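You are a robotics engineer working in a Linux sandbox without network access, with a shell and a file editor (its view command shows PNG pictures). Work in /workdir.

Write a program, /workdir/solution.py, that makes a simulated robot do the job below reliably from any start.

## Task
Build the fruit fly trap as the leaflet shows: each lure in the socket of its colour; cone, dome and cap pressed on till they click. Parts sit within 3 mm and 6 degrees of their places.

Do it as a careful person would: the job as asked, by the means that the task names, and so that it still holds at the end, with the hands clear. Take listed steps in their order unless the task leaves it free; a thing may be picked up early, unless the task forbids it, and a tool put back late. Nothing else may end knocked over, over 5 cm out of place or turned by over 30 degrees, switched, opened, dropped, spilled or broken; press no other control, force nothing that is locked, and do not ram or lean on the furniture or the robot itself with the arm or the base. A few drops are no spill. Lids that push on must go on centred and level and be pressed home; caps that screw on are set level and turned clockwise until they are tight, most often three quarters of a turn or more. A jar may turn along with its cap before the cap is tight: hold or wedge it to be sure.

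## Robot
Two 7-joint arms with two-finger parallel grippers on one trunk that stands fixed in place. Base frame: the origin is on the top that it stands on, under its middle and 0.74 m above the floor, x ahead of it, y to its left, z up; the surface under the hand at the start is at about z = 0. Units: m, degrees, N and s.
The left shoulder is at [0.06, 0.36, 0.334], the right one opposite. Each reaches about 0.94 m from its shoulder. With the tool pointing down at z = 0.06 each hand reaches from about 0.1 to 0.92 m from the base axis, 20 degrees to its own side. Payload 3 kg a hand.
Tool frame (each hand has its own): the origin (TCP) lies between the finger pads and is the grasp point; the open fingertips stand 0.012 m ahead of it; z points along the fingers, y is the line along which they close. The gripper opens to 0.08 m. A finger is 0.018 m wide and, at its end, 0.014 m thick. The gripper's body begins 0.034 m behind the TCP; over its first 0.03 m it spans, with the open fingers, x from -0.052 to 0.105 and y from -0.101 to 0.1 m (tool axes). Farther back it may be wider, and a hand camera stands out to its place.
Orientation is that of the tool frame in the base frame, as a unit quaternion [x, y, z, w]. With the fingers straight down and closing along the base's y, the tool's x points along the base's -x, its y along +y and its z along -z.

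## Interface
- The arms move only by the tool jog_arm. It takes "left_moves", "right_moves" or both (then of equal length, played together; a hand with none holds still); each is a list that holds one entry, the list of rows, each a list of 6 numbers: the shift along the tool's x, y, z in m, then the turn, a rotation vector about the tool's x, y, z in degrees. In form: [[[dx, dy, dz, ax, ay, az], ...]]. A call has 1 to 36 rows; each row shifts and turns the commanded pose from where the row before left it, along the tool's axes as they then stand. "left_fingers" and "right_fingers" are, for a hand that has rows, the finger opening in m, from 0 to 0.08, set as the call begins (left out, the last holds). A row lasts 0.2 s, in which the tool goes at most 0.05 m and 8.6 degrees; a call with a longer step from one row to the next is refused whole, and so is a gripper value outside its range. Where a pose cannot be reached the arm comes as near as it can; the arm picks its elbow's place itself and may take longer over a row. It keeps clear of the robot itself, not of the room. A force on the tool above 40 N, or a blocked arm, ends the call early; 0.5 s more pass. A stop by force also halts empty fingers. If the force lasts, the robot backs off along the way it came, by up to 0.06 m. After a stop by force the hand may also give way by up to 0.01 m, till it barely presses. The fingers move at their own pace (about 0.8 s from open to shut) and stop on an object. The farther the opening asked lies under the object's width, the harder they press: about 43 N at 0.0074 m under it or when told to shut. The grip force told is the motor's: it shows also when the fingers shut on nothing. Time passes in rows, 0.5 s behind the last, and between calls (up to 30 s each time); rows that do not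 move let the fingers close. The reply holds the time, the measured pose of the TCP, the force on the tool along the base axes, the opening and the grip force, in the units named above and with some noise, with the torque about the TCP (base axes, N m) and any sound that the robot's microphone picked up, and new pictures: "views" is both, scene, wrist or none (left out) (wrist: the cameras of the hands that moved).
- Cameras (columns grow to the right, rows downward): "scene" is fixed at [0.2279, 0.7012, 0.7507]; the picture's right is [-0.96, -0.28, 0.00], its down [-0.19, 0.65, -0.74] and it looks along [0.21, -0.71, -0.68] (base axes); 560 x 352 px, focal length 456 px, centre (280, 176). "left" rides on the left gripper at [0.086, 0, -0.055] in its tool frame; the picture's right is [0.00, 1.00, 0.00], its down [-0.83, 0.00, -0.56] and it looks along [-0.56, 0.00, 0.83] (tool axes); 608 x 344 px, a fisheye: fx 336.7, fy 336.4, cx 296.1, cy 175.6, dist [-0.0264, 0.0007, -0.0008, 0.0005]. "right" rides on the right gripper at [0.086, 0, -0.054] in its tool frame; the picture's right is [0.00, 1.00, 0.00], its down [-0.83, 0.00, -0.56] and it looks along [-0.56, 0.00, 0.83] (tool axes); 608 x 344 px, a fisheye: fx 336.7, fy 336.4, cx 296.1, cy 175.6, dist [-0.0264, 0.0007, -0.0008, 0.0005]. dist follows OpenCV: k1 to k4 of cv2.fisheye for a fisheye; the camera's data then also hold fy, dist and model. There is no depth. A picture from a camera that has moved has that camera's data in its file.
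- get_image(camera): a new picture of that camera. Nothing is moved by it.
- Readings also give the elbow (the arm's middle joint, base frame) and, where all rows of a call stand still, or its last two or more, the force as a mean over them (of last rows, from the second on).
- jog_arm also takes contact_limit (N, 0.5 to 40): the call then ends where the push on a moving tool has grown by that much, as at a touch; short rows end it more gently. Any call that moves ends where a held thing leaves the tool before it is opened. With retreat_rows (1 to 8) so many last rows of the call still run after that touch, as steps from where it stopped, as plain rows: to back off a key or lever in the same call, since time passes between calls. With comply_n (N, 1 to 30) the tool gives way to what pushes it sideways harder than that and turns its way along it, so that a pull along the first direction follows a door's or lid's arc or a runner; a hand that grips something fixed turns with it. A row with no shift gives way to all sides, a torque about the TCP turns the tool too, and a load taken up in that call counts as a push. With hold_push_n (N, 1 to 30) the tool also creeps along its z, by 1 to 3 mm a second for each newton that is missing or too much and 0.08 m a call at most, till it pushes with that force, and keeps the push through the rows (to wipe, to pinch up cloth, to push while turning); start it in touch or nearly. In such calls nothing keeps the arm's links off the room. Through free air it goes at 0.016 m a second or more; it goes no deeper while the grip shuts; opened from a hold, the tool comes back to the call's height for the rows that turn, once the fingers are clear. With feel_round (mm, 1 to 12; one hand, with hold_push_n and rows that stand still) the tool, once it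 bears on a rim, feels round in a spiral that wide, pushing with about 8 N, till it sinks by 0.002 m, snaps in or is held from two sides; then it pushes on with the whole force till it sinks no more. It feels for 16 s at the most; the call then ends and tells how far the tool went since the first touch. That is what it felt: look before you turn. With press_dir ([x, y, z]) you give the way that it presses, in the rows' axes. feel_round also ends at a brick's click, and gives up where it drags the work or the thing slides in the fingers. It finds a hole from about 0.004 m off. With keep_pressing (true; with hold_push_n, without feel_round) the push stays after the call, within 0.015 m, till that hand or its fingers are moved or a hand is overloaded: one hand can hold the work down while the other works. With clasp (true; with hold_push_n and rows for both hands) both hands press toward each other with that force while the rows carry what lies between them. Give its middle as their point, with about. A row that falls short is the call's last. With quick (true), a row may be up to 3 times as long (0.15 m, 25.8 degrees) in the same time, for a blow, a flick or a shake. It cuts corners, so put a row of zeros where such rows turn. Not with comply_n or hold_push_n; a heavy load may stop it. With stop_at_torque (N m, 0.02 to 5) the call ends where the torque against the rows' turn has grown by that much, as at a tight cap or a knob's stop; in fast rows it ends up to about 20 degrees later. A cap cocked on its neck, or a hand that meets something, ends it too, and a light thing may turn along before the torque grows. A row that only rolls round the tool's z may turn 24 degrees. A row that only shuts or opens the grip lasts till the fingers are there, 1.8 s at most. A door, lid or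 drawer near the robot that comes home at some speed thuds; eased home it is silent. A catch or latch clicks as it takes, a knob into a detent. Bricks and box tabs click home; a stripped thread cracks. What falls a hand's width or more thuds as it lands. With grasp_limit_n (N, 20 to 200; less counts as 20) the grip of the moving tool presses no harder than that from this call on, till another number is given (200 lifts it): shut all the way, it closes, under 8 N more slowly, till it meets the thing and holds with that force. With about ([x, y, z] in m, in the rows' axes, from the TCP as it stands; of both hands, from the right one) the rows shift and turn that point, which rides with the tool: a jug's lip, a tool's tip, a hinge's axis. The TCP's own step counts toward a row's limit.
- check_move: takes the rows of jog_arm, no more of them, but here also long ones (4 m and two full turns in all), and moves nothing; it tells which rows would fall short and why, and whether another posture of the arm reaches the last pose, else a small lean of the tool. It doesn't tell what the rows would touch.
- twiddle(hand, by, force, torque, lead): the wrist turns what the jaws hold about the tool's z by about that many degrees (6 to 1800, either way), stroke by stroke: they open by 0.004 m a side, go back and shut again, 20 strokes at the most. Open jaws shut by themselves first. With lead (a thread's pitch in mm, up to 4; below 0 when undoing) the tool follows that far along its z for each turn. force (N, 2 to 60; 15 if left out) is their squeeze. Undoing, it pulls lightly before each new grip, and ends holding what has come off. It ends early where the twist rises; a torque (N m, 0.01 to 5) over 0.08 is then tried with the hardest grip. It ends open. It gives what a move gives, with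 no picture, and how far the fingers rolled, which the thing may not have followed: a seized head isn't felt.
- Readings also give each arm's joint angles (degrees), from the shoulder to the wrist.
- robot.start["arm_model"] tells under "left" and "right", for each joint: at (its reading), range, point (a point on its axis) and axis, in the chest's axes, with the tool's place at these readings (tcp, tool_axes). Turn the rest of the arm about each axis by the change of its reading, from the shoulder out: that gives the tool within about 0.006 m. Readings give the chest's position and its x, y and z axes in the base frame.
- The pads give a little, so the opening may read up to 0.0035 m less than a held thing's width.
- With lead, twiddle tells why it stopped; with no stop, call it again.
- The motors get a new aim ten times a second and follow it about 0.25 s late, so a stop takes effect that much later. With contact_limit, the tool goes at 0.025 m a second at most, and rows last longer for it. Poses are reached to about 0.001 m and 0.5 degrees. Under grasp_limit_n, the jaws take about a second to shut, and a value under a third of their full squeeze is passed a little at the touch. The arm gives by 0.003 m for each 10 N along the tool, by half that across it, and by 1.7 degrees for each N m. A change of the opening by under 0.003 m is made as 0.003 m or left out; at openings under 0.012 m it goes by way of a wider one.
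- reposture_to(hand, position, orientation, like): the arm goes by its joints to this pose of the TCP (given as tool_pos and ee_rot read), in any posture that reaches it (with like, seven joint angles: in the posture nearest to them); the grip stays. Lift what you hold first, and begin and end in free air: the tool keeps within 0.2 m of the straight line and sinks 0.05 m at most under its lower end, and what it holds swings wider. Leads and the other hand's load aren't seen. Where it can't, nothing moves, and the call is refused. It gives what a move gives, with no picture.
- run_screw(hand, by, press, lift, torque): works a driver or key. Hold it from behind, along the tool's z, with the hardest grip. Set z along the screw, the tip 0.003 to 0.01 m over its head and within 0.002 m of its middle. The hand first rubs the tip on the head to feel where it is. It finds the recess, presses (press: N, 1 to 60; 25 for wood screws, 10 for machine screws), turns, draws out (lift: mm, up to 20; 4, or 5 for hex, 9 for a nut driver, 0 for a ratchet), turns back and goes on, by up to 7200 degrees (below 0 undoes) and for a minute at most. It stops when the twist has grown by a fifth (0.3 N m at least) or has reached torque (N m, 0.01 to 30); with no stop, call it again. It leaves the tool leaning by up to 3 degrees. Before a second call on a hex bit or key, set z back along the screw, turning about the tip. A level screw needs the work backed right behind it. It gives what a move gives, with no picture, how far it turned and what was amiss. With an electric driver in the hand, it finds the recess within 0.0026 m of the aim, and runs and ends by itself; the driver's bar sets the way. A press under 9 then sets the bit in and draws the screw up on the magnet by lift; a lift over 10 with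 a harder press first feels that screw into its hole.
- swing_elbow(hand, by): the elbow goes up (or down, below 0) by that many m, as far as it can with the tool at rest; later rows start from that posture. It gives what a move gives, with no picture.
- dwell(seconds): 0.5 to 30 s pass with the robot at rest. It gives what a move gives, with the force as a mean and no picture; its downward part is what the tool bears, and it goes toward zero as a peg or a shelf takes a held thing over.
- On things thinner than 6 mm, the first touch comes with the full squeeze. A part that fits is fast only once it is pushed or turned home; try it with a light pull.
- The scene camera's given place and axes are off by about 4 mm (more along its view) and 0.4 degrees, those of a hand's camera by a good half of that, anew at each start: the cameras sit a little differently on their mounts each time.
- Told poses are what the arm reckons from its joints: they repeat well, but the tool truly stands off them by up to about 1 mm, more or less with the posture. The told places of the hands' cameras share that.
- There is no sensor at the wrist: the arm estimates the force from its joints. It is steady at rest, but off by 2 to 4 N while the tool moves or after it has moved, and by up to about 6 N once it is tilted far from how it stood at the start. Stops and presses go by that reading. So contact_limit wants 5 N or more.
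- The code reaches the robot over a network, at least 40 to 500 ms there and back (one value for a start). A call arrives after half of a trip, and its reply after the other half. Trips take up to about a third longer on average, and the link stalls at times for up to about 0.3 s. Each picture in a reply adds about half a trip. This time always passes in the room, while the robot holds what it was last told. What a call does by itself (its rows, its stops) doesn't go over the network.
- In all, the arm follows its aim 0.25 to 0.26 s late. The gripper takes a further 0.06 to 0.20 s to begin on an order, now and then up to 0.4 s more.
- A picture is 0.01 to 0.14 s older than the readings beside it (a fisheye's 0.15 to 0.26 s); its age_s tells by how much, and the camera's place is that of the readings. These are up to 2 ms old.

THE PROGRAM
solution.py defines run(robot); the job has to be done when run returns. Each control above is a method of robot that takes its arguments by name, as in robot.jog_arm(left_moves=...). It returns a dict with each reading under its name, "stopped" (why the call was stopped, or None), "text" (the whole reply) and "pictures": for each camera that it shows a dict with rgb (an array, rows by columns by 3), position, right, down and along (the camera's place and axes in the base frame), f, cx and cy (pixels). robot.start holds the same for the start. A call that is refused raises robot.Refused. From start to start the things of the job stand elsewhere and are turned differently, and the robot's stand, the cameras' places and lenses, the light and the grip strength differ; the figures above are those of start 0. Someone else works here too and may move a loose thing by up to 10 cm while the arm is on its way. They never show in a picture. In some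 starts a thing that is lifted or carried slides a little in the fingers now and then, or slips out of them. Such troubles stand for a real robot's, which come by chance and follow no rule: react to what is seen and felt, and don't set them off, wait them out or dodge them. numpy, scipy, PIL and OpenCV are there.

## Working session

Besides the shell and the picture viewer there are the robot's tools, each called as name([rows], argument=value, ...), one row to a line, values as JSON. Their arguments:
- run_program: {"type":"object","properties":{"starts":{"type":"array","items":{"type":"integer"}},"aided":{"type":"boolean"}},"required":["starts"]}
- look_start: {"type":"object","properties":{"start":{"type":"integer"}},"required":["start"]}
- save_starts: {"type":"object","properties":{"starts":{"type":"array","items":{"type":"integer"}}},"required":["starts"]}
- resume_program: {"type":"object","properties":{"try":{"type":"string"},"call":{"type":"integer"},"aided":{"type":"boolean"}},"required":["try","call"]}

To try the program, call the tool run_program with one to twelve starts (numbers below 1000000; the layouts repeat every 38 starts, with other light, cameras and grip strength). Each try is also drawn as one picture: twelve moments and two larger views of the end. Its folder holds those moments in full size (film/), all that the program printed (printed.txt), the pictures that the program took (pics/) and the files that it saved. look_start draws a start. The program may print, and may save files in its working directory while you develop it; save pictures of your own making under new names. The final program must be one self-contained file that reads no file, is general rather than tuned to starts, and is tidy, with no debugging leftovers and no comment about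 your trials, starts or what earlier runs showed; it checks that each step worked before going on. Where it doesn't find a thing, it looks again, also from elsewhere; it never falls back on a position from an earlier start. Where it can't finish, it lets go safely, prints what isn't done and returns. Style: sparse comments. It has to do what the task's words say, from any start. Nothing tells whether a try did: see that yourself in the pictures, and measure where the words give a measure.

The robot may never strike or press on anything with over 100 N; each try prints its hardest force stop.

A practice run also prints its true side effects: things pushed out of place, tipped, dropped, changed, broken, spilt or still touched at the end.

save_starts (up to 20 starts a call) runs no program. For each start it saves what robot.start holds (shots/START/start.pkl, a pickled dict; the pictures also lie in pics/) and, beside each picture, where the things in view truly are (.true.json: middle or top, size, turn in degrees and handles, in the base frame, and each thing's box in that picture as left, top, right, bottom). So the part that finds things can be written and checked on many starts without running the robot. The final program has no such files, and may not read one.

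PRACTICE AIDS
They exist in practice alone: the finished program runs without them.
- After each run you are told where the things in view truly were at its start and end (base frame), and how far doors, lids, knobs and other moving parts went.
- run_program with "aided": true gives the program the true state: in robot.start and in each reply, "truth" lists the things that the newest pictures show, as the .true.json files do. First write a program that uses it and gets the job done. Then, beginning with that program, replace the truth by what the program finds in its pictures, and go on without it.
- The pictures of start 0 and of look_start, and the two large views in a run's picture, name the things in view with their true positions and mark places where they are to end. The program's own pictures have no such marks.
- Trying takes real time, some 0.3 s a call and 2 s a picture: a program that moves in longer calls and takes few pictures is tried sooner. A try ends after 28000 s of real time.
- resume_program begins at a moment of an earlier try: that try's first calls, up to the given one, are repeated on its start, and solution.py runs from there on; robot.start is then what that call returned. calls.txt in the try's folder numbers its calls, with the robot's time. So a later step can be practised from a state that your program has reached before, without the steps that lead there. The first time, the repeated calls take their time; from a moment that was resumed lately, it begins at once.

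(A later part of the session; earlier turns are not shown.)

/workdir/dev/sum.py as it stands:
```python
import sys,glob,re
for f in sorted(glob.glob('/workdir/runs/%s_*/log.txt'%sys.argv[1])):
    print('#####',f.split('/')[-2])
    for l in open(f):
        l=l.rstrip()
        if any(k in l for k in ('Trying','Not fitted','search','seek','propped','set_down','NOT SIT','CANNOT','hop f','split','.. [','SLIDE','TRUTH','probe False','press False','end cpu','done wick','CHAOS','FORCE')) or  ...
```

run_program(starts=[50,51,52,53,54,55,56,57,58,59])

```text
start 50: the program ran to its end; ended at 249 s after 127 calls; force stops 0; side effects: none; picture: runs/026_start50/film.png
truly, at the start (base frame, m): trap bowl middle [0.263, 0.081, 0.024], turned 33.0 degrees; red lure middle [0.229, 0.424, 0.032], turned 178.0 degrees; white lure middle [0.138, 0.24, 0.032], turned -77.0 degrees; blue lure middle [0.203, 0.217, 0.032], turned 128.0 degrees; green wick cage middle [0.271, -0.162, 0.027], turned 72.0 degrees; pink wick middle [0.439, -0.098, 0.03], turned -59.0 degrees; black entry cone middle [0.393, 0.03, 0.015], turned 91.0 degrees; clear dome middle [0.136, -0.159, 0.054], turned 63.0 degrees; green hanger cap middle [0.529, -0.12, 0.028], turned 113.0 degrees; leaflet middle [0.63, 0.24, 0.133], turned -84.0 degrees
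truly, at the end (base frame, m): trap bowl middle [0.264, 0.082, 0.024], turned 32.0 degrees; red lure middle [0.243, 0.116, 0.036], turned 147.0 degrees; white lure middle [0.161, 0.286, 0.008], turned -29.0 degrees; blue lure middle [0.462, -0.381, 0.032], turned 113.0 degrees; green wick cage middle [0.271, -0.162, 0.027], turned 72.0 degrees; pink wick middle [0.439, -0.098, 0.03], turned -59.0 degrees; black entry cone middle [0.264, 0.082, 0.049], turned 117.0 degrees; clear dome middle [0.136, -0.159, 0.054], turned 63.0 degrees; green hanger cap middle [0.529, -0.12, 0.028], turned 113.0 degrees
Trying again: the white lure left the fingers.
Trying again: the hand did not get down to the white lure.
Trying again: the hand did not get down to the white lure.
Not fitted: white lure, blue lure, dome, cage, wick, cap, because no hand can get at the white lure.

start 51: the program ran to its end; ended at 477 s after 283 calls; force stops 0; side effects: none; picture: runs/026_start51/film.png
truly, at the start (base frame, m): trap bowl middle [0.175, -0.077, 0.024], turned -68.0 degrees; red lure middle [0.463, 0.115, 0.032], turned 16.0 degrees; white lure middle [0.172, 0.095, 0.032], turned 27.0 degrees; blue lure middle [0.371, 0.179, 0.032], turned -155.0 degrees; green wick cage middle [0.44, -0.28, 0.027], turned 132.0 degrees; pink wick middle [0.343, -0.113, 0.03], turned -28.0 degrees; black entry cone middle [0.435, 0.042, 0.015], turned -143.0 degrees; clear dome middle [0.217, -0.448, 0.054], turned 4.0 degrees; green hanger cap middle [0.321, -0.008, 0.028], turned 33.0 degrees; leaflet middle [0.643, 0.014, 0.133], turned -86.0 degrees
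truly, at the end (base frame, m): trap bowl middle [0.178, -0.081, 0.024], turned -69.0 degrees; red lure middle [0.215, -0.067, 0.036], turned 99.0 degrees; white lure middle [0.147, -0.056, 0.036], turned 42.0 degrees; blue lure middle [0.172, -0.12, 0.036], turned -133.0 degrees; green wick cage middle [0.178, -0.081, 0.133], turned -4.0 degrees; black entry cone middle [0.178, -0.081, 0.049], turned -157.0 degrees; clear dome middle [0.178, -0.081, 0.094], turned 107.0 degrees; green hanger cap middle [0.178, -0.081, 0.168], turned -30.0 degrees
Trying again: the white lure does not sit in its place.

start 52: the program ran to its end; ended at 390 s after 227 calls; force stops 0; side effects: none; picture: runs/026_start52/film.png
truly, at the start (base frame, m): trap bowl middle [0.358, 0.018, 0.024], turned -87.0 degrees; red lure middle [0.444, 0.185, 0.032], turned 163.0 degrees; white lure middle [0.325, 0.156, 0.032], turned 14.0 degrees; blue lure middle [0.282, 0.191, 0.032], turned -174.0 degrees; green wick cage middle [0.177, 0.005, 0.027], turned -54.0 degrees; pink wick middle [0.467, -0.04, 0.03], turned 93.0 degrees; black entry cone middle [0.334, 0.237, 0.015], turned -136.0 degrees; clear dome middle [0.218, -0.213, 0.054], turned 159.0 degrees; green hanger cap middle [0.456, -0.204, 0.028], turned -78.0 degrees; leaflet middle [0.65, 0.052, 0.133], turned -84.0 degrees
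truly, at the end (base frame, m): trap bowl middle [0.359, 0.019, 0.024], turned -86.0 degrees; red lure middle [0.399, 0.022, 0.036], turned 153.0 degrees; white lure middle [0.337, 0.052, 0.036], turned -56.0 degrees; blue lure middle [0.341, -0.017, 0.036], turned -1.0 degrees; green wick cage middle [0.36, 0.02, 0.133], turned -80.0 degrees; black entry cone middle [0.359, 0.019, 0.049], turned 173.0 degrees; clear dome middle [0.359, 0.019, 0.094], turned -134.0 degrees; green hanger cap middle [0.359, 0.019, 0.168], turned -109.0 degrees

start 53: the program ran to its end; ended at 469 s after 277 calls; force stops 0; side effects: none; picture: runs/026_start53/film.png
truly, at the start (base frame, m): trap bowl middle [0.207, -0.08, 0.024], turned -91.0 degrees; red lure middle [0.376, -0.085, 0.032], turned 169.0 degrees; white lure middle [0.373, -0.133, 0.032], turned 103.0 degrees; blue lure middle [0.32, -0.067, 0.032], turned -175.0 degrees; green wick cage middle [0.13, -0.59, 0.027], turned 145.0 degrees; pink wick middle [0.235, -0.536, 0.03], turned -175.0 degrees; black entry cone middle [0.19, 0.28, 0.015], turned 141.0 degrees; clear dome middle [0.227, -0.345, 0.054], turned -58.0 degrees; green hanger cap middle [0.548, -0.473, 0.028], turned -63.0 degrees; leaflet middle [0.599, 0.083, 0.133], turned -91.0 degrees
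truly, at the end (base frame, m): trap bowl middle [0.214, -0.077, 0.024], turned -90.0 degrees; red lure middle [0.254, -0.077, 0.036], turned -136.0 degrees; white lure middle [0.194, -0.043, 0.036], turned 97.0 degrees; blue lure middle [0.194, -0.112, 0.036], turned 69.0 degrees; green wick cage middle [0.214, -0.077, 0.133], turned -78.0 degrees; black entry cone middle [0.214, -0.077, 0.049], turned -89.0 degrees; clear dome middle [0.214, -0.077, 0.094], turned -103.0 degrees; green hanger cap middle [0.214, -0.077, 0.168], turned -39.0 degrees

start 54: the program ran to its end; ended at 492 s after 230 calls; force stops 0; side effects: none; picture: runs/026_start54/film.png
truly, at the start (base frame, m): trap bowl middle [0.487, -0.282, 0.024], turned -160.0 degrees; red lure middle [0.396, 0.35, 0.032], turned -139.0 degrees; white lure middle [0.177, 0.02, 0.032], turned 60.0 degrees; blue lure middle [0.336, 0.128, 0.032], turned 171.0 degrees; green wick cage middle [0.305, -0.354, 0.027], turned 154.0 degrees; pink wick middle [0.422, -0.125, 0.03], turned -74.0 degrees; black entry cone middle [0.414, 0.077, 0.015], turned -10.0 degrees; clear dome middle [0.147, -0.206, 0.054], turned 92.0 degrees; green hanger cap middle [0.276, -0.175, 0.028], turned 26.0 degrees; leaflet middle [0.647, 0.102, 0.133], turned -83.0 degrees
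truly, at the end (base frame, m): trap bowl middle [0.485, -0.281, 0.024], turned -160.0 degrees; red lure middle [0.499, -0.319, 0.036], turned 155.0 degrees; white lure middle [0.511, -0.251, 0.036], turned 139.0 degrees; blue lure middle [0.446, -0.273, 0.036], turned 117.0 degrees; green wick cage middle [0.485, -0.28, 0.133], turned -161.0 degrees; black entry cone middle [0.485, -0.281, 0.049], turned -27.0 degrees; clear dome middle [0.485, -0.281, 0.094], turned 137.0 degrees; green hanger cap middle [0.485, -0.281, 0.168], turned 47.0 degrees

start 55: the program ran to its end; ended at 457 s after 275 calls; force stops 0; side effects: none; picture: runs/026_start55/film.png
truly, at the start (base frame, m): trap bowl middle [0.364, -0.027, 0.024], turned 51.0 degrees; red lure middle [0.129, -0.016, 0.032], turned 26.0 degrees; white lure middle [0.097, 0.131, 0.032], turned -1.0 degrees; blue lure middle [0.144, 0.099, 0.032], turned -127.0 degrees; green wick cage middle [0.49, -0.387, 0.027], turned -133.0 degrees; pink wick middle [0.164, -0.261, 0.03], turned 11.0 degrees; black entry cone middle [0.409, 0.162, 0.015], turned -106.0 degrees; clear dome middle [0.236, -0.432, 0.054], turned 70.0 degrees; green hanger cap middle [0.213, -0.189, 0.028], turned 144.0 degrees; leaflet middle [0.646, -0.012, 0.133], turned -100.0 degrees
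truly, at the end (base frame, m): trap bowl middle [0.318, -0.05, 0.024], turned 52.0 degrees; red lure middle [0.286, -0.025, 0.036], turned -18.0 degrees; white lure middle [0.312, -0.089, 0.036], turned -104.0 degrees; blue lure middle [0.355, -0.034, 0.036], turned -101.0 degrees; green wick cage middle [0.318, -0.05, 0.133], turned -112.0 degrees; black entry cone middle [0.318, -0.05, 0.049], turned 126.0 degrees; clear dome middle [0.318, -0.05, 0.094], turned 86.0 degrees; green hanger cap middle [0.318, -0.05, 0.168], turned -148.0 degrees

start 56: the program ran to its end; ended at 550 s after 251 calls; force stops 0; side effects: none; picture: runs/026_start56/film.png
truly, at the start (base frame, m): trap bowl middle [0.161, 0.056, 0.024], turned 41.0 degrees; red lure middle [0.316, -0.041, 0.032], turned -43.0 degrees; white lure middle [0.234, 0.183, 0.032], turned 74.0 degrees; blue lure middle [0.128, 0.494, 0.032], turned 33.0 degrees; green wick cage middle [0.244, -0.367, 0.027], turned 83.0 degrees; pink wick middle [0.21, -0.426, 0.03], turned -72.0 degrees; black entry cone middle [0.327, 0.211, 0.015], turned 158.0 degrees; clear dome middle [0.096, -0.158, 0.054], turned 37.0 degrees; green hanger cap middle [0.398, -0.091, 0.028], turned 130.0 degrees; leaflet middle [0.562, 0.267, 0.133], turned -90.0 degrees
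truly, at the end (base frame, m): trap bowl middle [0.161, 0.056, 0.024], turned 41.0 degrees; red lure middle [0.135, 0.086, 0.036], turned -124.0 degrees; white lure middle [0.148, 0.019, 0.036], turned 103.0 degrees; blue lure middle [0.2, 0.064, 0.036], turned -87.0 degrees; green wick cage middle [0.162, 0.056, 0.133], turned 29.0 degrees; black entry cone middle [0.161, 0.056, 0.049], turned 85.0 degrees; clear dome middle [0.161, 0.056, 0.094], turned -38.0 degrees; green hanger cap middle [0.161, 0.056, 0.168], turned -148.0 degrees

start 57: the program ran to its end; ended at 401 s after 231 calls; force stops 0; side effects: none; picture: runs/026_start57/film.png
truly, at the start (base frame, m): trap bowl middle [0.308, -0.014, 0.024], turned -21.0 degrees; red lure middle [0.347, 0.233, 0.032], turned 145.0 degrees; white lure middle [0.328, 0.13, 0.032], turned 104.0 degrees; blue lure middle [0.445, 0.27, 0.032], turned 11.0 degrees; green wick cage middle [0.316, -0.486, 0.027], turned 112.0 degrees; pink wick middle [0.18, -0.24, 0.03], turned -55.0 degrees; black entry cone middle [0.196, 0.209, 0.015], turned -94.0 degrees; clear dome middle [0.283, -0.233, 0.054], turned 174.0 degrees; green hanger cap middle [0.534, -0.289, 0.028], turned -36.0 degrees; leaflet middle [0.616, 0.154, 0.133], turned -89.0 degrees
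truly, at the end (base frame, m): trap bowl middle [0.307, -0.015, 0.024], turned -21.0 degrees; red lure middle [0.322, 0.023, 0.036], turned 173.0 degrees; white lure middle [0.268, -0.021, 0.036], turned 71.0 degrees; blue lure middle [0.332, -0.046, 0.036], turned -50.0 degrees; green wick cage middle [0.308, -0.015, 0.133], turned 110.0 degrees; pink wick middle [0.308, -0.015, 0.14], turned 40.0 degrees; black entry cone middle [0.307, -0.015, 0.049], turned -36.0 degrees; clear dome middle [0.307, -0.015, 0.094], turned -129.0 degrees; green hanger cap middle [0.307, -0.015, 0.168], turned 4.0 degrees

start 58: the program ran to its end; ended at 414 s after 231 calls; force stops 0; side effects: none; picture: runs/026_start58/film.png
truly, at the start (base frame, m): trap bowl middle [0.213, -0.02, 0.024], turned -157.0 degrees; red lure middle [0.2, 0.509, 0.032], turned -81.0 degrees; white lure middle [0.244, 0.324, 0.032], turned 35.0 degrees; blue lure middle [0.383, 0.356, 0.032], turned -70.0 degrees; green wick cage middle [0.128, -0.24, 0.027], turned 57.0 degrees; pink wick middle [0.461, 0.082, 0.03], turned 167.0 degrees; black entry cone middle [0.33, 0.305, 0.015], turned 78.0 degrees; clear dome middle [0.392, -0.09, 0.054], turned -6.0 degrees; green hanger cap middle [0.255, 0.162, 0.028], turned -33.0 degrees; leaflet middle [0.629, 0.308, 0.133], turned -77.0 degrees
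truly, at the end (base frame, m): trap bowl middle [0.214, -0.02, 0.024], turned -157.0 degrees; red lure middle [0.23, -0.057, 0.036], turned 143.0 degrees; white lure middle [0.238, 0.012, 0.036], turned 143.0 degrees; blue lure middle [0.174, -0.015, 0.036], turned 56.0 degrees; green wick cage middle [0.215, -0.02, 0.133], turned 27.0 degrees; black entry cone middle [0.214, -0.02, 0.049], turned 67.0 degrees; clear dome middle [0.214, -0.02, 0.094], turned -76.0 degrees; green hanger cap middle [0.214, -0.02, 0.168], turned -3.0 degrees

start 59: the program ran to its end; ended at 484 s after 265 calls; force stops 0; side effects: none; picture: runs/026_start59/film.png
truly, at the start (base frame, m): trap bowl middle [0.179, 0.171, 0.024], turned -166.0 degrees; red lure middle [0.448, 0.251, 0.032], turned 107.0 degrees; white lure middle [0.352, 0.305, 0.032], turned -39.0 degrees; blue lure middle [0.286, 0.187, 0.032], turned -95.0 degrees; green wick cage middle [0.43, -0.351, 0.027], turned -34.0 degrees; pink wick middle [0.44, -0.191, 0.03], turned 91.0 degrees; black entry cone middle [0.403, 0.002, 0.015], turned -130.0 degrees; clear dome middle [0.246, -0.119, 0.054], turned -117.0 degrees; green hanger cap middle [0.208, -0.266, 0.028], turned -141.0 degrees; leaflet middle [0.637, 0.231, 0.133], turned -81.0 degrees
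truly, at the end (base frame, m): trap bowl middle [0.181, 0.172, 0.024], turned -166.0 degrees; red lure middle [0.191, 0.133, 0.036], turned 146.0 degrees; white lure middle [0.21, 0.2, 0.036], turned 152.0 degrees; blue lure middle [0.143, 0.183, 0.036], turned -124.0 degrees; green wick cage middle [0.181, 0.172, 0.133], turned -68.0 degrees; black entry cone middle [0.181, 0.172, 0.049], turned -39.0 degrees; clear dome middle [0.181, 0.172, 0.094], turned -159.0 degrees; green hanger cap middle [0.181, 0.172, 0.168], turned 83.0 degrees
Trying again: the white lure left the fingers.
```

```bash
cd /workdir && python dev/sum.py 026; echo; cat runs/026_start50/log.txt | cut -c1-230
```

```text
##### 026_start50
[89 179]    .. ['stopped in row 4 (right hand): the held thing left the tool; the commanded pose is now the measured one']
Trying again: the white lure left the fingers.
[89 179] search white lure
[95 188]    seek white lure 2 0.87 [0.145 0.258 0.008] [0.48 0.88 0.02]
[95 188] === pick white lure right pitch -117 skew -47 doubt 8.1 cost 6.6 lean 89 at [0.161 0.286 0.008]
[98 196]    CANNOT REACH
[99 196]    CANNOT REACH
[100 196]    CANNOT REACH
Trying again: the hand did not get down to the white lure.
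[110 214] set_down [ 0.46 -0.38  0.  ] [0. 0. 1.]
[118 228] === pick white lure right pitch -117 skew -47 doubt 8.1 cost 12.5 lean 89 at [0.16  0.286 0.008]
[122 239]    CANNOT REACH
[123 239]    CANNOT REACH
[124 239]    CANNOT REACH
Trying again: the hand did not get down to the white lure.
Not fitted: white lure, blue lure, dome, cage, wick, cap, because no hand can get at the white lure.
[127 249] end cpu 45
##### 026_start51
[99 193]      probe False 31.6[-0.3,-0.5] F0 26.5[-0.1,-0.1] F1 24.2[-0.0,0.2] F1 17.1[0.2,-0.4] F0! 31.4[0.5,0.3] F-1
[109 206]      probe False 31.5[-0.2,-0.5] F1 26.5[0.1,-0.0] F0 24.2[0.1,0.1] F-0 16.6[-0.7,0.3] F-1! 31.5[-0.1,-0.1] F-1
[114 213]      probe False 31.0[1.7,0.1] F-1 26.9[1.6,0.2] F1 23.7[1.0,0.7] F1 17.6[1.0,-0.1] F-0! 31.8[0.7,-0.3] F-0
[122 225]   NOT SITTING white lure 0.35
Trying again: the white lure does not sit in its place.
[122 225] search white lure
[127 232]    seek white lure 2 0.38 [0.297 0.153 0.008] [-0.99 -0.1   0.02]
[129 237]    seek white lure 3 0.41 [ 0.685 -0.261  0.008] [ 0.88 -0.48  0.02]
[155 288]    seek dome 1 0.79 [ 0.255 -0.502  0.   ] [0. 0. 1.]
[164 305]    split hop 1
[165 307]    split hop 1
[166 308]    split hop 1
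[206 366]      probe False 51.6[0.0,-0.8] F2 48.6[-0.4,0.5] F2 44.3[0.8,-0.2] F2 40.7[0.7,-0.2] F2! 52.4[0.4,-0.5] F1
[217 379]      probe False 52.4[0.2,-0.8] F1 47.6[-0.0,0.4] F1 45.7[0.3,0.4] F0 38.9[-0.1,-0.0] F1! 52.7[-0.1,-0.3] F1
[222 386]      probe False 51.5[1.4,-0.2] F0 48.3[1.5,-0.3] F2 45.1[1.9,0.6] F2 40.1[1.8,0.6] F3! 52.4[1.8,0.1] F0
[251 432]   done wick []
[282 477] end cpu 50
##### 026_start52
[200 347]   done wick []
[227 390] end cpu 51
##### 026_start53
[120 225]      probe False 31.2[-0.4,-0.4] F1 27.4[-0.5,-0.4] F-0 23.7[0.4,0.6] F-0 16.7[0.4,-0.4] F-1! 31.4[0.6,0.4] F-1
[182 324]      probe False 52.6[-0.2,0.1] F2 47.9[1.0,0.1] F1 44.8[-0.0,0.1] F1 42.5[0.2,0.5] F2! 52.2[0.1,0.1] F-1
[192 336]      probe False 51.9[-0.2,0.9] F2 48.3[0.6,-0.4] F1 45.1[-0.2,0.2] F0 42.3[0.0,0.6] F1! 51.7[-0.2,0.1] F-2
[197 342]      probe False 52.5[1.3,0.4] F-2 48.0[1.9,-0.2] F0 45.3[1.5,0.2] F0 43.2[1.3,0.2] F1! 52.6[1.1,-0.1] F-2
[202 348]      probe False 51.2[1.2,1.2] F-1 48.1[0.4,2.0] F1 45.8[0.7,0.8] F1 43.0[0.7,0.5] F2! 51.9[0.5,0.6] F-2
[207 354]      probe False 51.7[-0.6,1.5] F-1 48.6[-0.7,1.5] F1 44.7[-0.8,1.2] F1 42.6[-0.5,1.8] F2! 52.0[-0.8,1.4] F-2
[224 386]    split hop 1
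[225 387]    split hop 1
[226 389]    split hop 1
[239 411]   done wick []
[257 440]      probe False 40.2[-0.5,1.0] F1 35.6[-0.1,-0.3] F1 33.6[-0.2,-0.3] F1 18.4[0.2,-0.2] F0! 39.7[-0.4,-0.2] F-1
[276 469] end cpu 30
##### 026_start54
[201 435]   done wick []
[230 492] end cpu 38
##### 026_start55
[44 109]    seek bowl 1 0.83 [ 0.316 -0.049  0.   ] [0. 0. 1.]
[54 121]      probe False 21.2[0.3,-0.1] F1 17.3[0.3,0.1] F2 13.8[0.1,-0.2] F1 9.4[0.3,0.3] F1! 21.4[-0.5,0.3] F1
[65 135]      probe False 21.5[-0.2,0.2] F0 16.9[-0.3,0.4] F1 13.9[0.2,0.4] F1 9.9[0.4,0.3] F1! 21.5[-0.0,-0.0] F0
[70 141]      probe False 20.1[1.8,-0.5] F0 18.0[1.8,0.6] F1 14.1[1.6,-0.3] F0 11.2[1.6,-0.0] F0! 20.9[0.7,0.1] F-1
[75 147]      probe False 20.9[1.0,1.2] F-1 17.8[1.2,1.0] F-0 13.9[1.3,2.1] F-0 9.7[0.3,1.3] F-0! 21.3[0.4,1.7] F-1
[108 196]      probe False 30.0[0.2,-0.3] F0 27.2[0.2,0.4] F-2 23.9[-0.2,-0.3] F-1 17.5[-0.1,-0.3] F0! 31.5[-0.6,0.0] F-2
[230 390]      probe False 59.8[-0.1,0.1] F0 55.7[0.0,0.4] F-1 53.6[-0.3,0.2] F-0 47.4[-0.1,0.0] F-1! 59.8[-0.1,0.3] F-2
[243 409]   done wick []
[275 457] end cpu 47
##### 026_start56
[113 266] set_down [0.34 0.12 0.  ] [0. 0. 1.]
[207 465]    split hop 1
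[208 468]    split hop 1
[209 470]    split hop 1
[222 495]   done wick []
[250 550] end cpu 65
##### 026_start57
[1 1]    .. ['head pan, tilt: [-6.1, 62.7]']
[2 2]    .. ['head pan, tilt: [-6.1, 62.7]']
[3 4]    .. ['head pan, tilt: [-6.1, 62.7]']
[4 6]    .. ['head pan, tilt: [-6.1, 62.7]']
[5 7]    .. ['head pan, tilt: [-6.1, 62.7]']
[6 10]    .. ['head pan, tilt: [-6.1, 62.7]']
[7 11]    .. ['head pan, tilt: [-6.1, 62.7]']
[8 12]    .. ['head pan, tilt: [-6.1, 62.7]']
[9 14]    .. ['head pan, tilt: [-6.1, 62.7]']
[10 16]    .. ['head pan, tilt: [-6.1, 62.7]']
[11 17]    .. ['head pan, tilt: [-6.1, 62.7]']
[12 22]    .. ['head pan, tilt: [-6.1, 62.7]']
[13 23]    .. ['head pan, tilt: [-6.1, 62.7]']
[14 25]    .. ['head pan, tilt: [-6.1, 62.7]']
[15 26]    .. ['head pan, tilt: [-6.1, 62.7]']
[16 28]    .. ['head pan, tilt: [-6.1, 62.7]']
[17 29]    .. ['head pan, tilt: [-6.1, 62.7]']
[18 33]    .. ['head pan, tilt: [-6.1, 62.7]']
[19 37]    .. ['head pan, tilt: [-6.1, 62.7]']
[20 38]    .. ['head pan, tilt: [-6.1, 62.7]']
[21 40]    .. ['head pan, tilt: [-6.1, 62.7]']
[22 41]    .. ['head pan, tilt: [-6.1, 62.7]']
[23 43]    .. ['head pan, tilt: [-6.1, 62.7]']
[24 44]    .. ['head pan, tilt: [-6.1, 62.7]']
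[25 46]    .. ['head pan, tilt: [-6.1, 62.7]']
[26 47]    .. ['head pan, tilt: [-6.1, 62.7]']
[27 52]    .. ['head pan, tilt: [-6.1, 62.7]']
[28 53]    .. ['head pan, tilt: [-6.1, 62.7]']
[29 56]    .. ['head pan, tilt: [-6.1, 62.7]']
[30 56]    .. ['head pan, tilt: [-6.1, 62.7]']
[31 58]    .. ['head pan, tilt: [-6.1, 62.7]']
[32 59]    .. ['head pan, tilt: [-6.1, 62.7]']
[33 90]    .. ['head pan, tilt: [-6.1, 62.7]']
[34 92]    .. ['head pan, tilt: [-6.1, 62.7]']
[35 94]    .. ['head pan, tilt: [-6.1, 62.7]']
[37 96]    .. ['head pan, tilt: [-6.1, 62.7]']
[38 98]    .. ['head pan, tilt: [-6.1, 62.7]']
[39 100]    .. ['head pan, tilt: [-6.1, 62.7]']
[40 101]    .. ['head pan, tilt: [-6.1, 62.7]']
[41 102]    .. ['head pan, tilt: [-6.1, 62.7]']
[42 104]    .. ['head pan, tilt: [-6.1, 62.7]']
[43 106]    .. ['head pan, tilt: [-6.1, 62.7]']
[44 107]    .. ['head pan, tilt: [-6.1, 62.7]']
[46 108]    .. ['head pan, tilt: [-6.1, 62.7]']
[47 110]    .. ['head pan, tilt: [-6.1, 62.7]']
[48 111]    .. ['head pan, tilt: [-6.1, 62.7]']
[49 112]    .. ['head pan, tilt: [-6.1, 62.7]']
[50 115]    .. ['head pan, tilt: [-6.1, 62.7]']
[51 116]    .. ['head pan, tilt: [-6.1, 62.7]']
[52 118]    .. ['head pan, tilt: [-6.1, 62.7]']
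[53 119]    .. ['head pan, tilt: [-6.1, 62.7]']
[54 120]    .. ['head pan, tilt: [-6.1, 62.7]']
[55 121]    .. ['head pan, tilt: [-6.1, 62.7]']
[56 122]    .. ['head pan, tilt: [-6.1, 62.7]']
[57 124]    .. ['head pan, tilt: [-6.1, 62.7]']
[58 126]    .. ['head pan, tilt: [-6.1, 62.7]']
[59 127]    .. ['head pan, tilt: [-6.1, 62.7]']
[60 132]    .. ['head pan, tilt: [-6.1, 62.7]']
[61 134]    .. ['head pan, tilt: [-6.1, 62.7]']
[63 135]    .. ['head pan, tilt: [-6.1, 62.7]']
[64 138]    .. ['head pan, tilt: [-6.1, 62.7]']
[65 140]    .. ['head pan, tilt: [-6.1, 62.7]']
[66 141]    .. ['head pan, tilt: [-6.1, 62.7]']
[67 142]    .. ['head pan, tilt: [-6.1, 62.7]']
[68 143]    .. ['head pan, tilt: [-6.1, 62.7]']
[69 145]    .. ['head pan, tilt: [-6.1, 62.7]']
[70 146]    .. ['head pan, tilt: [-6.1, 62.7]']
[72 148]    .. ['head pan, tilt: [-6.1, 62.7]']
[73 151]    .. ['head pan, tilt: [-6.1, 62.7]']
[74 152]    .. ['head pan, tilt: [-6.1, 62.7]']
[75 153]    .. ['head pan, tilt: [-6.1, 62.7]']
[76 157]    .. ['head pan, tilt: [-6.1, 62.7]']
[77 158]    .. ['head pan, tilt: [-6.1, 62.7]']
[78 159]    .. ['head pan, tilt: [-6.1, 62.7]']
[79 161]    .. ['head pan, tilt: [-6.1, 62.7]']
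[80 162]    .. ['head pan, tilt: [-6.1, 62.7]']
[81 164]    .. ['head pan, tilt: [-6.1, 62.7]']
[82 165]    .. ['head pan, tilt: [-6.1, 62.7]']
[84 166]    .. ['head pan, tilt: [-6.1, 62.7]']
[85 169]    .. ['head pan, tilt: [-6.1, 62.7]']
[86 171]    .. ['head pan, tilt: [-6.1, 62.7]']
[87 172]    .. ['head pan, tilt: [-6.1, 62.7]']
[88 173]    .. ['head pan, tilt: [-6.1, 62.7]']
[89 175]    .. ['head pan, tilt: [-6.1, 62.7]']
[90 176]    .. ['head pan, tilt: [-6.1, 62.7]']
[92 177]    .. ['head pan, tilt: [-6.1, 62.7]']
[93 180]    .. ['head pan, tilt: [-6.1, 62.7]']
[94 182]    .. ['head pan, tilt: [-6.1, 62.7]']
[95 183]    .. ['head pan, tilt: [-6.1, 62.7]']
[96 186]    .. ['head pan, tilt: [-6.1, 62.7]']
[97 187]    .. ['head pan, tilt: [-6.1, 62.7]']
[98 189]    .. ['head pan, tilt: [-6.1, 62.7]']
[99 190]    .. ['head pan, tilt: [-6.1, 62.7]']
[100 192]    .. ['head pan, tilt: [-6.1, 62.7]']
[101 194]    .. ['head pan, tilt: [-6.1, 62.7]']
[102 196]    .. ['head pan, tilt: [-6.1, 62.7]']
[103 198]    .. ['head pan, tilt: [-6.1, 62.7]']
[104 200]    .. ['head pan, tilt: [-6.1, 62.7]']
[106 201]    .. ['head pan, tilt: [-6.1, 62.7]']
[107 203]    .. ['head pan, tilt: [-6.1, 62.7]']
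[108 205]    .. ['head pan, tilt: [-6.1, 62.7]']
[109 206]    .. ['head pan, tilt: [-6.1, 62.7]']
[110 208]    .. ['head pan, tilt: [-6.1, 62.7]']
[111 210]    .. ['head pan, tilt: [-6.1, 62.7]']
[112 212]    .. ['head pan, tilt: [-6.1, 62.7]']
[114 213]    .. ['head pan, tilt: [-6.1, 62.7]']
[115 217]    .. ['head pan, tilt: [-6.1, 62.7]']
[116 218]    .. ['head pan, tilt: [-6.1, 62.7]']
[117 219]    .. ['head pan, tilt: [-6.1, 62.7]']
[118 222]    .. ['head pan, tilt: [-6.1, 62.7]']
[119 224]    .. ['head pan, tilt: [-6.1, 62.7]']
[120 225]    .. ['head pan, tilt: [-6.1, 62.7]']
[121 227]    .. ['head pan, tilt: [-6.1, 62.7]']
[122 228]    .. ['head pan, tilt: [-6.1, 62.7]']
[123 230]    .. ['head pan, tilt: [-6.1, 62.7]']
[124 231]    .. ['head pan, tilt: [-6.1, 62.7]']
[126 232]    .. ['head pan, tilt: [-6.1, 62.7]']
[127 235]    .. ['head pan, tilt: [-6.1, 62.7]']
[128 237]    .. ['head pan, tilt: [-6.1, 62.7]']
[129 238]    .. ['head pan, tilt: [-6.1, 62.7]']
[130 240]    .. ['head pan, tilt: [-6.1, 62.7]']
[131 241]    .. ['head pan, tilt: [-6.1, 62.7]']
[132 243]    .. ['head pan, tilt: [-6.1, 62.7]']
[133 244]    .. ['head pan, tilt: [-6.1, 62.7]']
[135 245]    .. ['head pan, tilt: [-6.1, 62.7]']
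[136 247]    .. ['head pan, tilt: [-6.1, 62.7]']
[137 249]    .. ['head pan, tilt: [-6.1, 62.7]']
[138 250]    .. ['head pan, tilt: [-6.1, 62.7]']
[139 252]    .. ['head pan, tilt: [-6.1, 62.7]']
[140 253]    .. ['head pan, tilt: [-6.1, 62.7]']
[141 254]    .. ['head pan, tilt: [-6.1, 62.7]']
[142 256]    .. ['head pan, tilt: [-6.1, 62.7]']
[143 257]    .. ['head pan, tilt: [-6.1, 62.7]']
[144 258]    .. ['head pan, tilt: [-6.1, 62.7]']
[145 259]    .. ['head pan, tilt: [-6.1, 62.7]']
[146 260]    .. ['head pan, tilt: [-6.1, 62.7]']
[147 262]    .. ['head pan, tilt: [-6.1, 62.7]']
[148 264]    .. ['head pan, tilt: [-6.1, 62.7]']
[149 265]    .. ['head pan, tilt: [-6.1, 62.7]']
[150 268]    .. ['head pan, tilt: [-6.1, 62.7]']
[151 271]    .. ['head pan, tilt: [-6.1, 62.7]']
[152 275]    .. ['head pan, tilt: [-6.1, 62.7]']
[153 277]    .. ['head pan, tilt: [-6.1, 62.7]']
[155 278]    .. ['head pan, tilt: [-6.1, 62.7]']
[156 280]    .. ['head pan, tilt: [-6.1, 62.7]']
[157 283]    .. ['head pan, tilt: [-6.1, 62.7]']
[158 284]    .. ['head pan, tilt: [-6.1, 62.7]']
[159 285]    .. ['head pan, tilt: [-6.1, 62.7]']
[160 288]    .. ['head pan, tilt: [-6.1, 62.7]']
[161 289]    .. ['head pan, tilt: [-6.1, 62.7]']
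[162 290]    .. ['head pan, tilt: [-6.1, 62.7]']
[164 291]    .. ['head pan, tilt: [-6.1, 62.7]']
[165 293]    .. ['head pan, tilt: [-6.1, 62.7]']
[166 294]    .. ['head pan, tilt: [-6.1, 62.7]']
[167 296]    .. ['head pan, tilt: [-6.1, 62.7]']
[168 300]    .. ['head pan, tilt: [-6.1, 62.7]']
[169 301]    .. ['head pan, tilt: [-6.1, 62.7]']
[170 302]    .. ['head pan, tilt: [-6.1, 62.7]']
[171 304]    .. ['head pan, tilt: [-6.1, 62.7]']
[172 305]    .. ['head pan, tilt: [-6.1, 62.7]']
[173 306]    .. ['head pan, tilt: [-6.1, 62.7]']
[174 308]    .. ['head pan, tilt: [-6.1, 62.7]']
[175 309]    .. ['head pan, tilt: [-6.1, 62.7]']
[176 310]    .. ['head pan, tilt: [-6.1, 62.7]']
[177 312]    .. ['head pan, tilt: [-6.1, 62.7]']
[178 315]    .. ['head pan, tilt: [-6.1, 62.7]']
[179 318]    .. ['head pan, tilt: [-6.1, 62.7]']
[180 320]    .. ['head pan, tilt: [-6.1, 62.7]']
[181 322]    .. ['head pan, tilt: [-6.1, 62.7]']
[183 323]    .. ['head pan, tilt: [-6.1, 62.7]']
[184 325]    .. ['head pan, tilt: [-6.1, 62.7]']
[185 328]    .. ['head pan, tilt: [-6.1, 62.7]']
[186 329]    .. ['head pan, tilt: [-6.1, 62.7]']
[187 330]    .. ['head pan, tilt: [-6.1, 62.7]']
[188 333]    .. ['head pan, tilt: [-6.1, 62.7]']
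[189 334]    .. ['head pan, tilt: [-6.1, 62.7]']
[190 335]    .. ['head pan, tilt: [-6.1, 62.7]']
[192 336]    .. ['head pan, tilt: [-6.1, 62.7]']
[193 338]    .. ['head pan, tilt: [-6.1, 62.7]']
[194 339]    .. ['head pan, tilt: [-6.1, 62.7]']
[195 340]    .. ['head pan, tilt: [-6.1, 62.7]']
[196 346]    .. ['head pan, tilt: [-6.1, 62.7]']
[197 347]    .. ['head pan, tilt: [-6.1, 62.7]']
[198 348]    .. ['head pan, tilt: [-6.1, 62.7]']
[199 350]    .. ['head pan, tilt: [-6.1, 62.7]']
[200 351]    .. ['head pan, tilt: [-6.1, 62.7]']
[200 351]   done wick []
[201 353]    .. ['head pan, tilt: [-6.1, 62.7]']
[202 356]    .. ['head pan, tilt: [-6.1, 62.7]']
[203 359]    .. ['head pan, tilt: [-6.1, 62.7]']
[204 360]    .. ['head pan, tilt: [-6.1, 62.7]']
[206 362]    .. ['head pan, tilt: [-6.1, 62.7]']
[207 364]    .. ['head pan, tilt: [-6.1, 62.7]']
[208 366]    .. ['head pan, tilt: [-6.1, 62.7]']
[209 367]    .. ['head pan, tilt: [-6.1, 62.7]']
[210 369]    .. ['head pan, tilt: [-6.1, 62.7]']
[211 370]    .. ['head pan, tilt: [-6.1, 62.7]']
[212 372]    .. ['head pan, tilt: [-6.1, 62.7]']
[213 373]    .. ['head pan, tilt: [-6.1, 62.7]']
[215 374]    .. ['head pan, tilt: [-6.1, 62.7]']
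[216 376]    .. ['head pan, tilt: [-6.1, 62.7]']
[217 377]    .. ['head pan, tilt: [-6.1, 62.7]']
[218 379]    .. ['head pan, tilt: [-6.1, 62.7]']
[219 383]    .. ['head pan, tilt: [-6.1, 62.7]']
[220 384]    .. ['head pan, tilt: [-6.1, 62.7]']
[221 385]    .. ['head pan, tilt: [-6.1, 62.7]']
[222 387]    .. ['head pan, tilt: [-6.1, 62.7]']
[223 388]    .. ['head pan, tilt: [-6.1, 62.7]']
[224 389]    .. ['head pan, tilt: [-6.1, 62.7]']
[225 390]    .. ['head pan, tilt: [-6.1, 62.7]']
[226 391]    .. ['head pan, tilt: [-6.1, 62.7]']
[227 393]    .. ['head pan, tilt: [-6.1, 62.7]']
[228 395]    .. ['head pan, tilt: [-6.1, 62.7]']
[229 396]    .. ['head pan, tilt: [-6.1, 62.7]']
[230 397]    .. ['head pan, tilt: [-6.1, 62.7]']
[231 401]    .. ['head pan, tilt: [-6.1, 62.7]']
[231 401] end cpu 39
##### 026_start58
[200 365]   done wick []
[231 413] end cpu 30
##### 026_start59
[89 187]    .. ['heard: thud', 'stopped (right hand): the held thing left the tool; the commanded pose is now the measured one']
[89 187]    hop failed 2
Trying again: the white lure left the fingers.
[89 187] search white lure
[94 196]    seek white lure 2 0.88 [0.305 0.257 0.008] [-0.69 -0.73  0.02]
[94 196] === pick white lure right pitch 108 skew 0 doubt 2.3 cost 0.4 lean 89 at [0.283 0.233 0.008]
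[102 212] set_down [0.411 0.068 0.008] [-0.97 -0.26  0.02]
[110 225] === pick white lure right pitch 72 cost 0.8 lean 89 at [0.381 0.06  0.008]
[118 241] set_down [0.38 0.06 0.  ] [0. 0. 1.]
[237 434]   done wick []
[265 484] end cpu 50

[32 64] survey {'left': [0.3, 0.2, -1.2, -1.2, 5.4, -0.7], 'right': [1.2, -0.9, 0.9, -1.7, 0.1, 2.9]} boxes 12 missing [] 
[32 64] === pick cone right pitch 0 cost 0.2 lean 0 at [0.392 0.031 0.015]
[35 87]   confirm cone True 0.83 [0.393  0.0306 0.    ] 
[44 99]   held w 36.2  | seen 0.64 d [0.2, 0.2, -0.0] 0.2 
[44 99]   confirm bowl True 0.86 [0.2635 0.0809 0.    ] 
[50 107]      probe True 20.2[-0.6,-0.3] F1 16.9[0.3,-0.2] F1 14.9[0.1,-0.3] F1 1.3[0.5,0.7] F3!
[56 115]      press True 1.2[0.6,0.8] F6 1.2[0.8,1.1] F8 1.1[1.0,1.1] F10 0.8[0.9,1.4] F15 -0.1[0.7,1.0] F16 -0.1[0.4,0.8] F6
[59 120]   confirm bowl True 0.86 [0.2639 0.0818 0.    ] 
[59 120]   done cone []
[59 120] === pick red lure right pitch 36 cost 2.6 lean 0 at [0.228 0.424 0.032]
[62 134]   confirm red lure True 0.84 [0.2285 0.4252 0.    ] 
[70 147]   held w 16.6  | seen 0.61 d [-0.1, -0.1, 0.0] 0.1 
[70 147]   confirm bowl True 0.87 [0.2635 0.0826 0.    ] 
[76 158]      probe True 30.7[-0.0,-0.6] F3 27.0[-0.2,0.4] F3 24.0[0.7,-0.4] F3 0.2[0.3,0.3] F4
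[77 159]      press True 0.2[0.3,0.3] F3
[80 163]   confirm bowl True 0.90 [0.2637 0.0825 0.    ] 
[80 163]   done red lure []
[80 163] === pick white lure right pitch -24 cost 0.7 lean 0 at [0.137 0.24  0.032]
[83 170]   confirm white lure True 0.80 [0.1373 0.2411 0.    ] 
[89 179]    .. ['stopped in row 4 (right hand): the held thing left the tool; the commanded pose is now the measured one']
Trying again: the white lure left the fingers.
[89 179] search white lure
[95 188]    seek white lure 2 0.87 [0.145 0.258 0.008] [0.48 0.88 0.02] 
[95 188] === pick white lure right pitch -117 skew -47 doubt 8.1 cost 6.6 lean 89 at [0.161 0.286 0.008]
[97 196]   confirm white lure True 0.86 [0.1451 0.2581 0.0079] 
[98 196]    CANNOT REACH
[99 196]    CANNOT REACH
[100 196]    CANNOT REACH
Trying again: the hand did not get down to the white lure.
[101 198] === pick blue lure right pitch -18 skew 0 doubt 1.0 cost 0.4 lean 0 at [0.202 0.217 0.032]
[104 206]   confirm blue lure True 0.86 [0.2022 0.2175 0.    ] 
[110 214] set_down [ 0.46 -0.38  0.  ] [0. 0. 1.]
[113 219]   held w 15.8  | seen 0.70 d [0.0, -0.2, -0.0] 0.1 
[118 228]   confirm blue lure True 0.88 [ 0.4606 -0.3801  0.    ] 
[118 228] === pick white lure right pitch -117 skew -47 doubt 8.1 cost 12.5 lean 89 at [0.16  0.286 0.008]
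[121 239]   confirm white lure True 0.86 [0.1451 0.2584 0.0079] 
[122 239]    CANNOT REACH
[123 239]    CANNOT REACH
[124 239]    CANNOT REACH
Trying again: the hand did not get down to the white lure.
Not fitted: white lure, blue lure, dome, cage, wick, cap, because no hand can get at the white lure.
[127 249] end cpu 45
```

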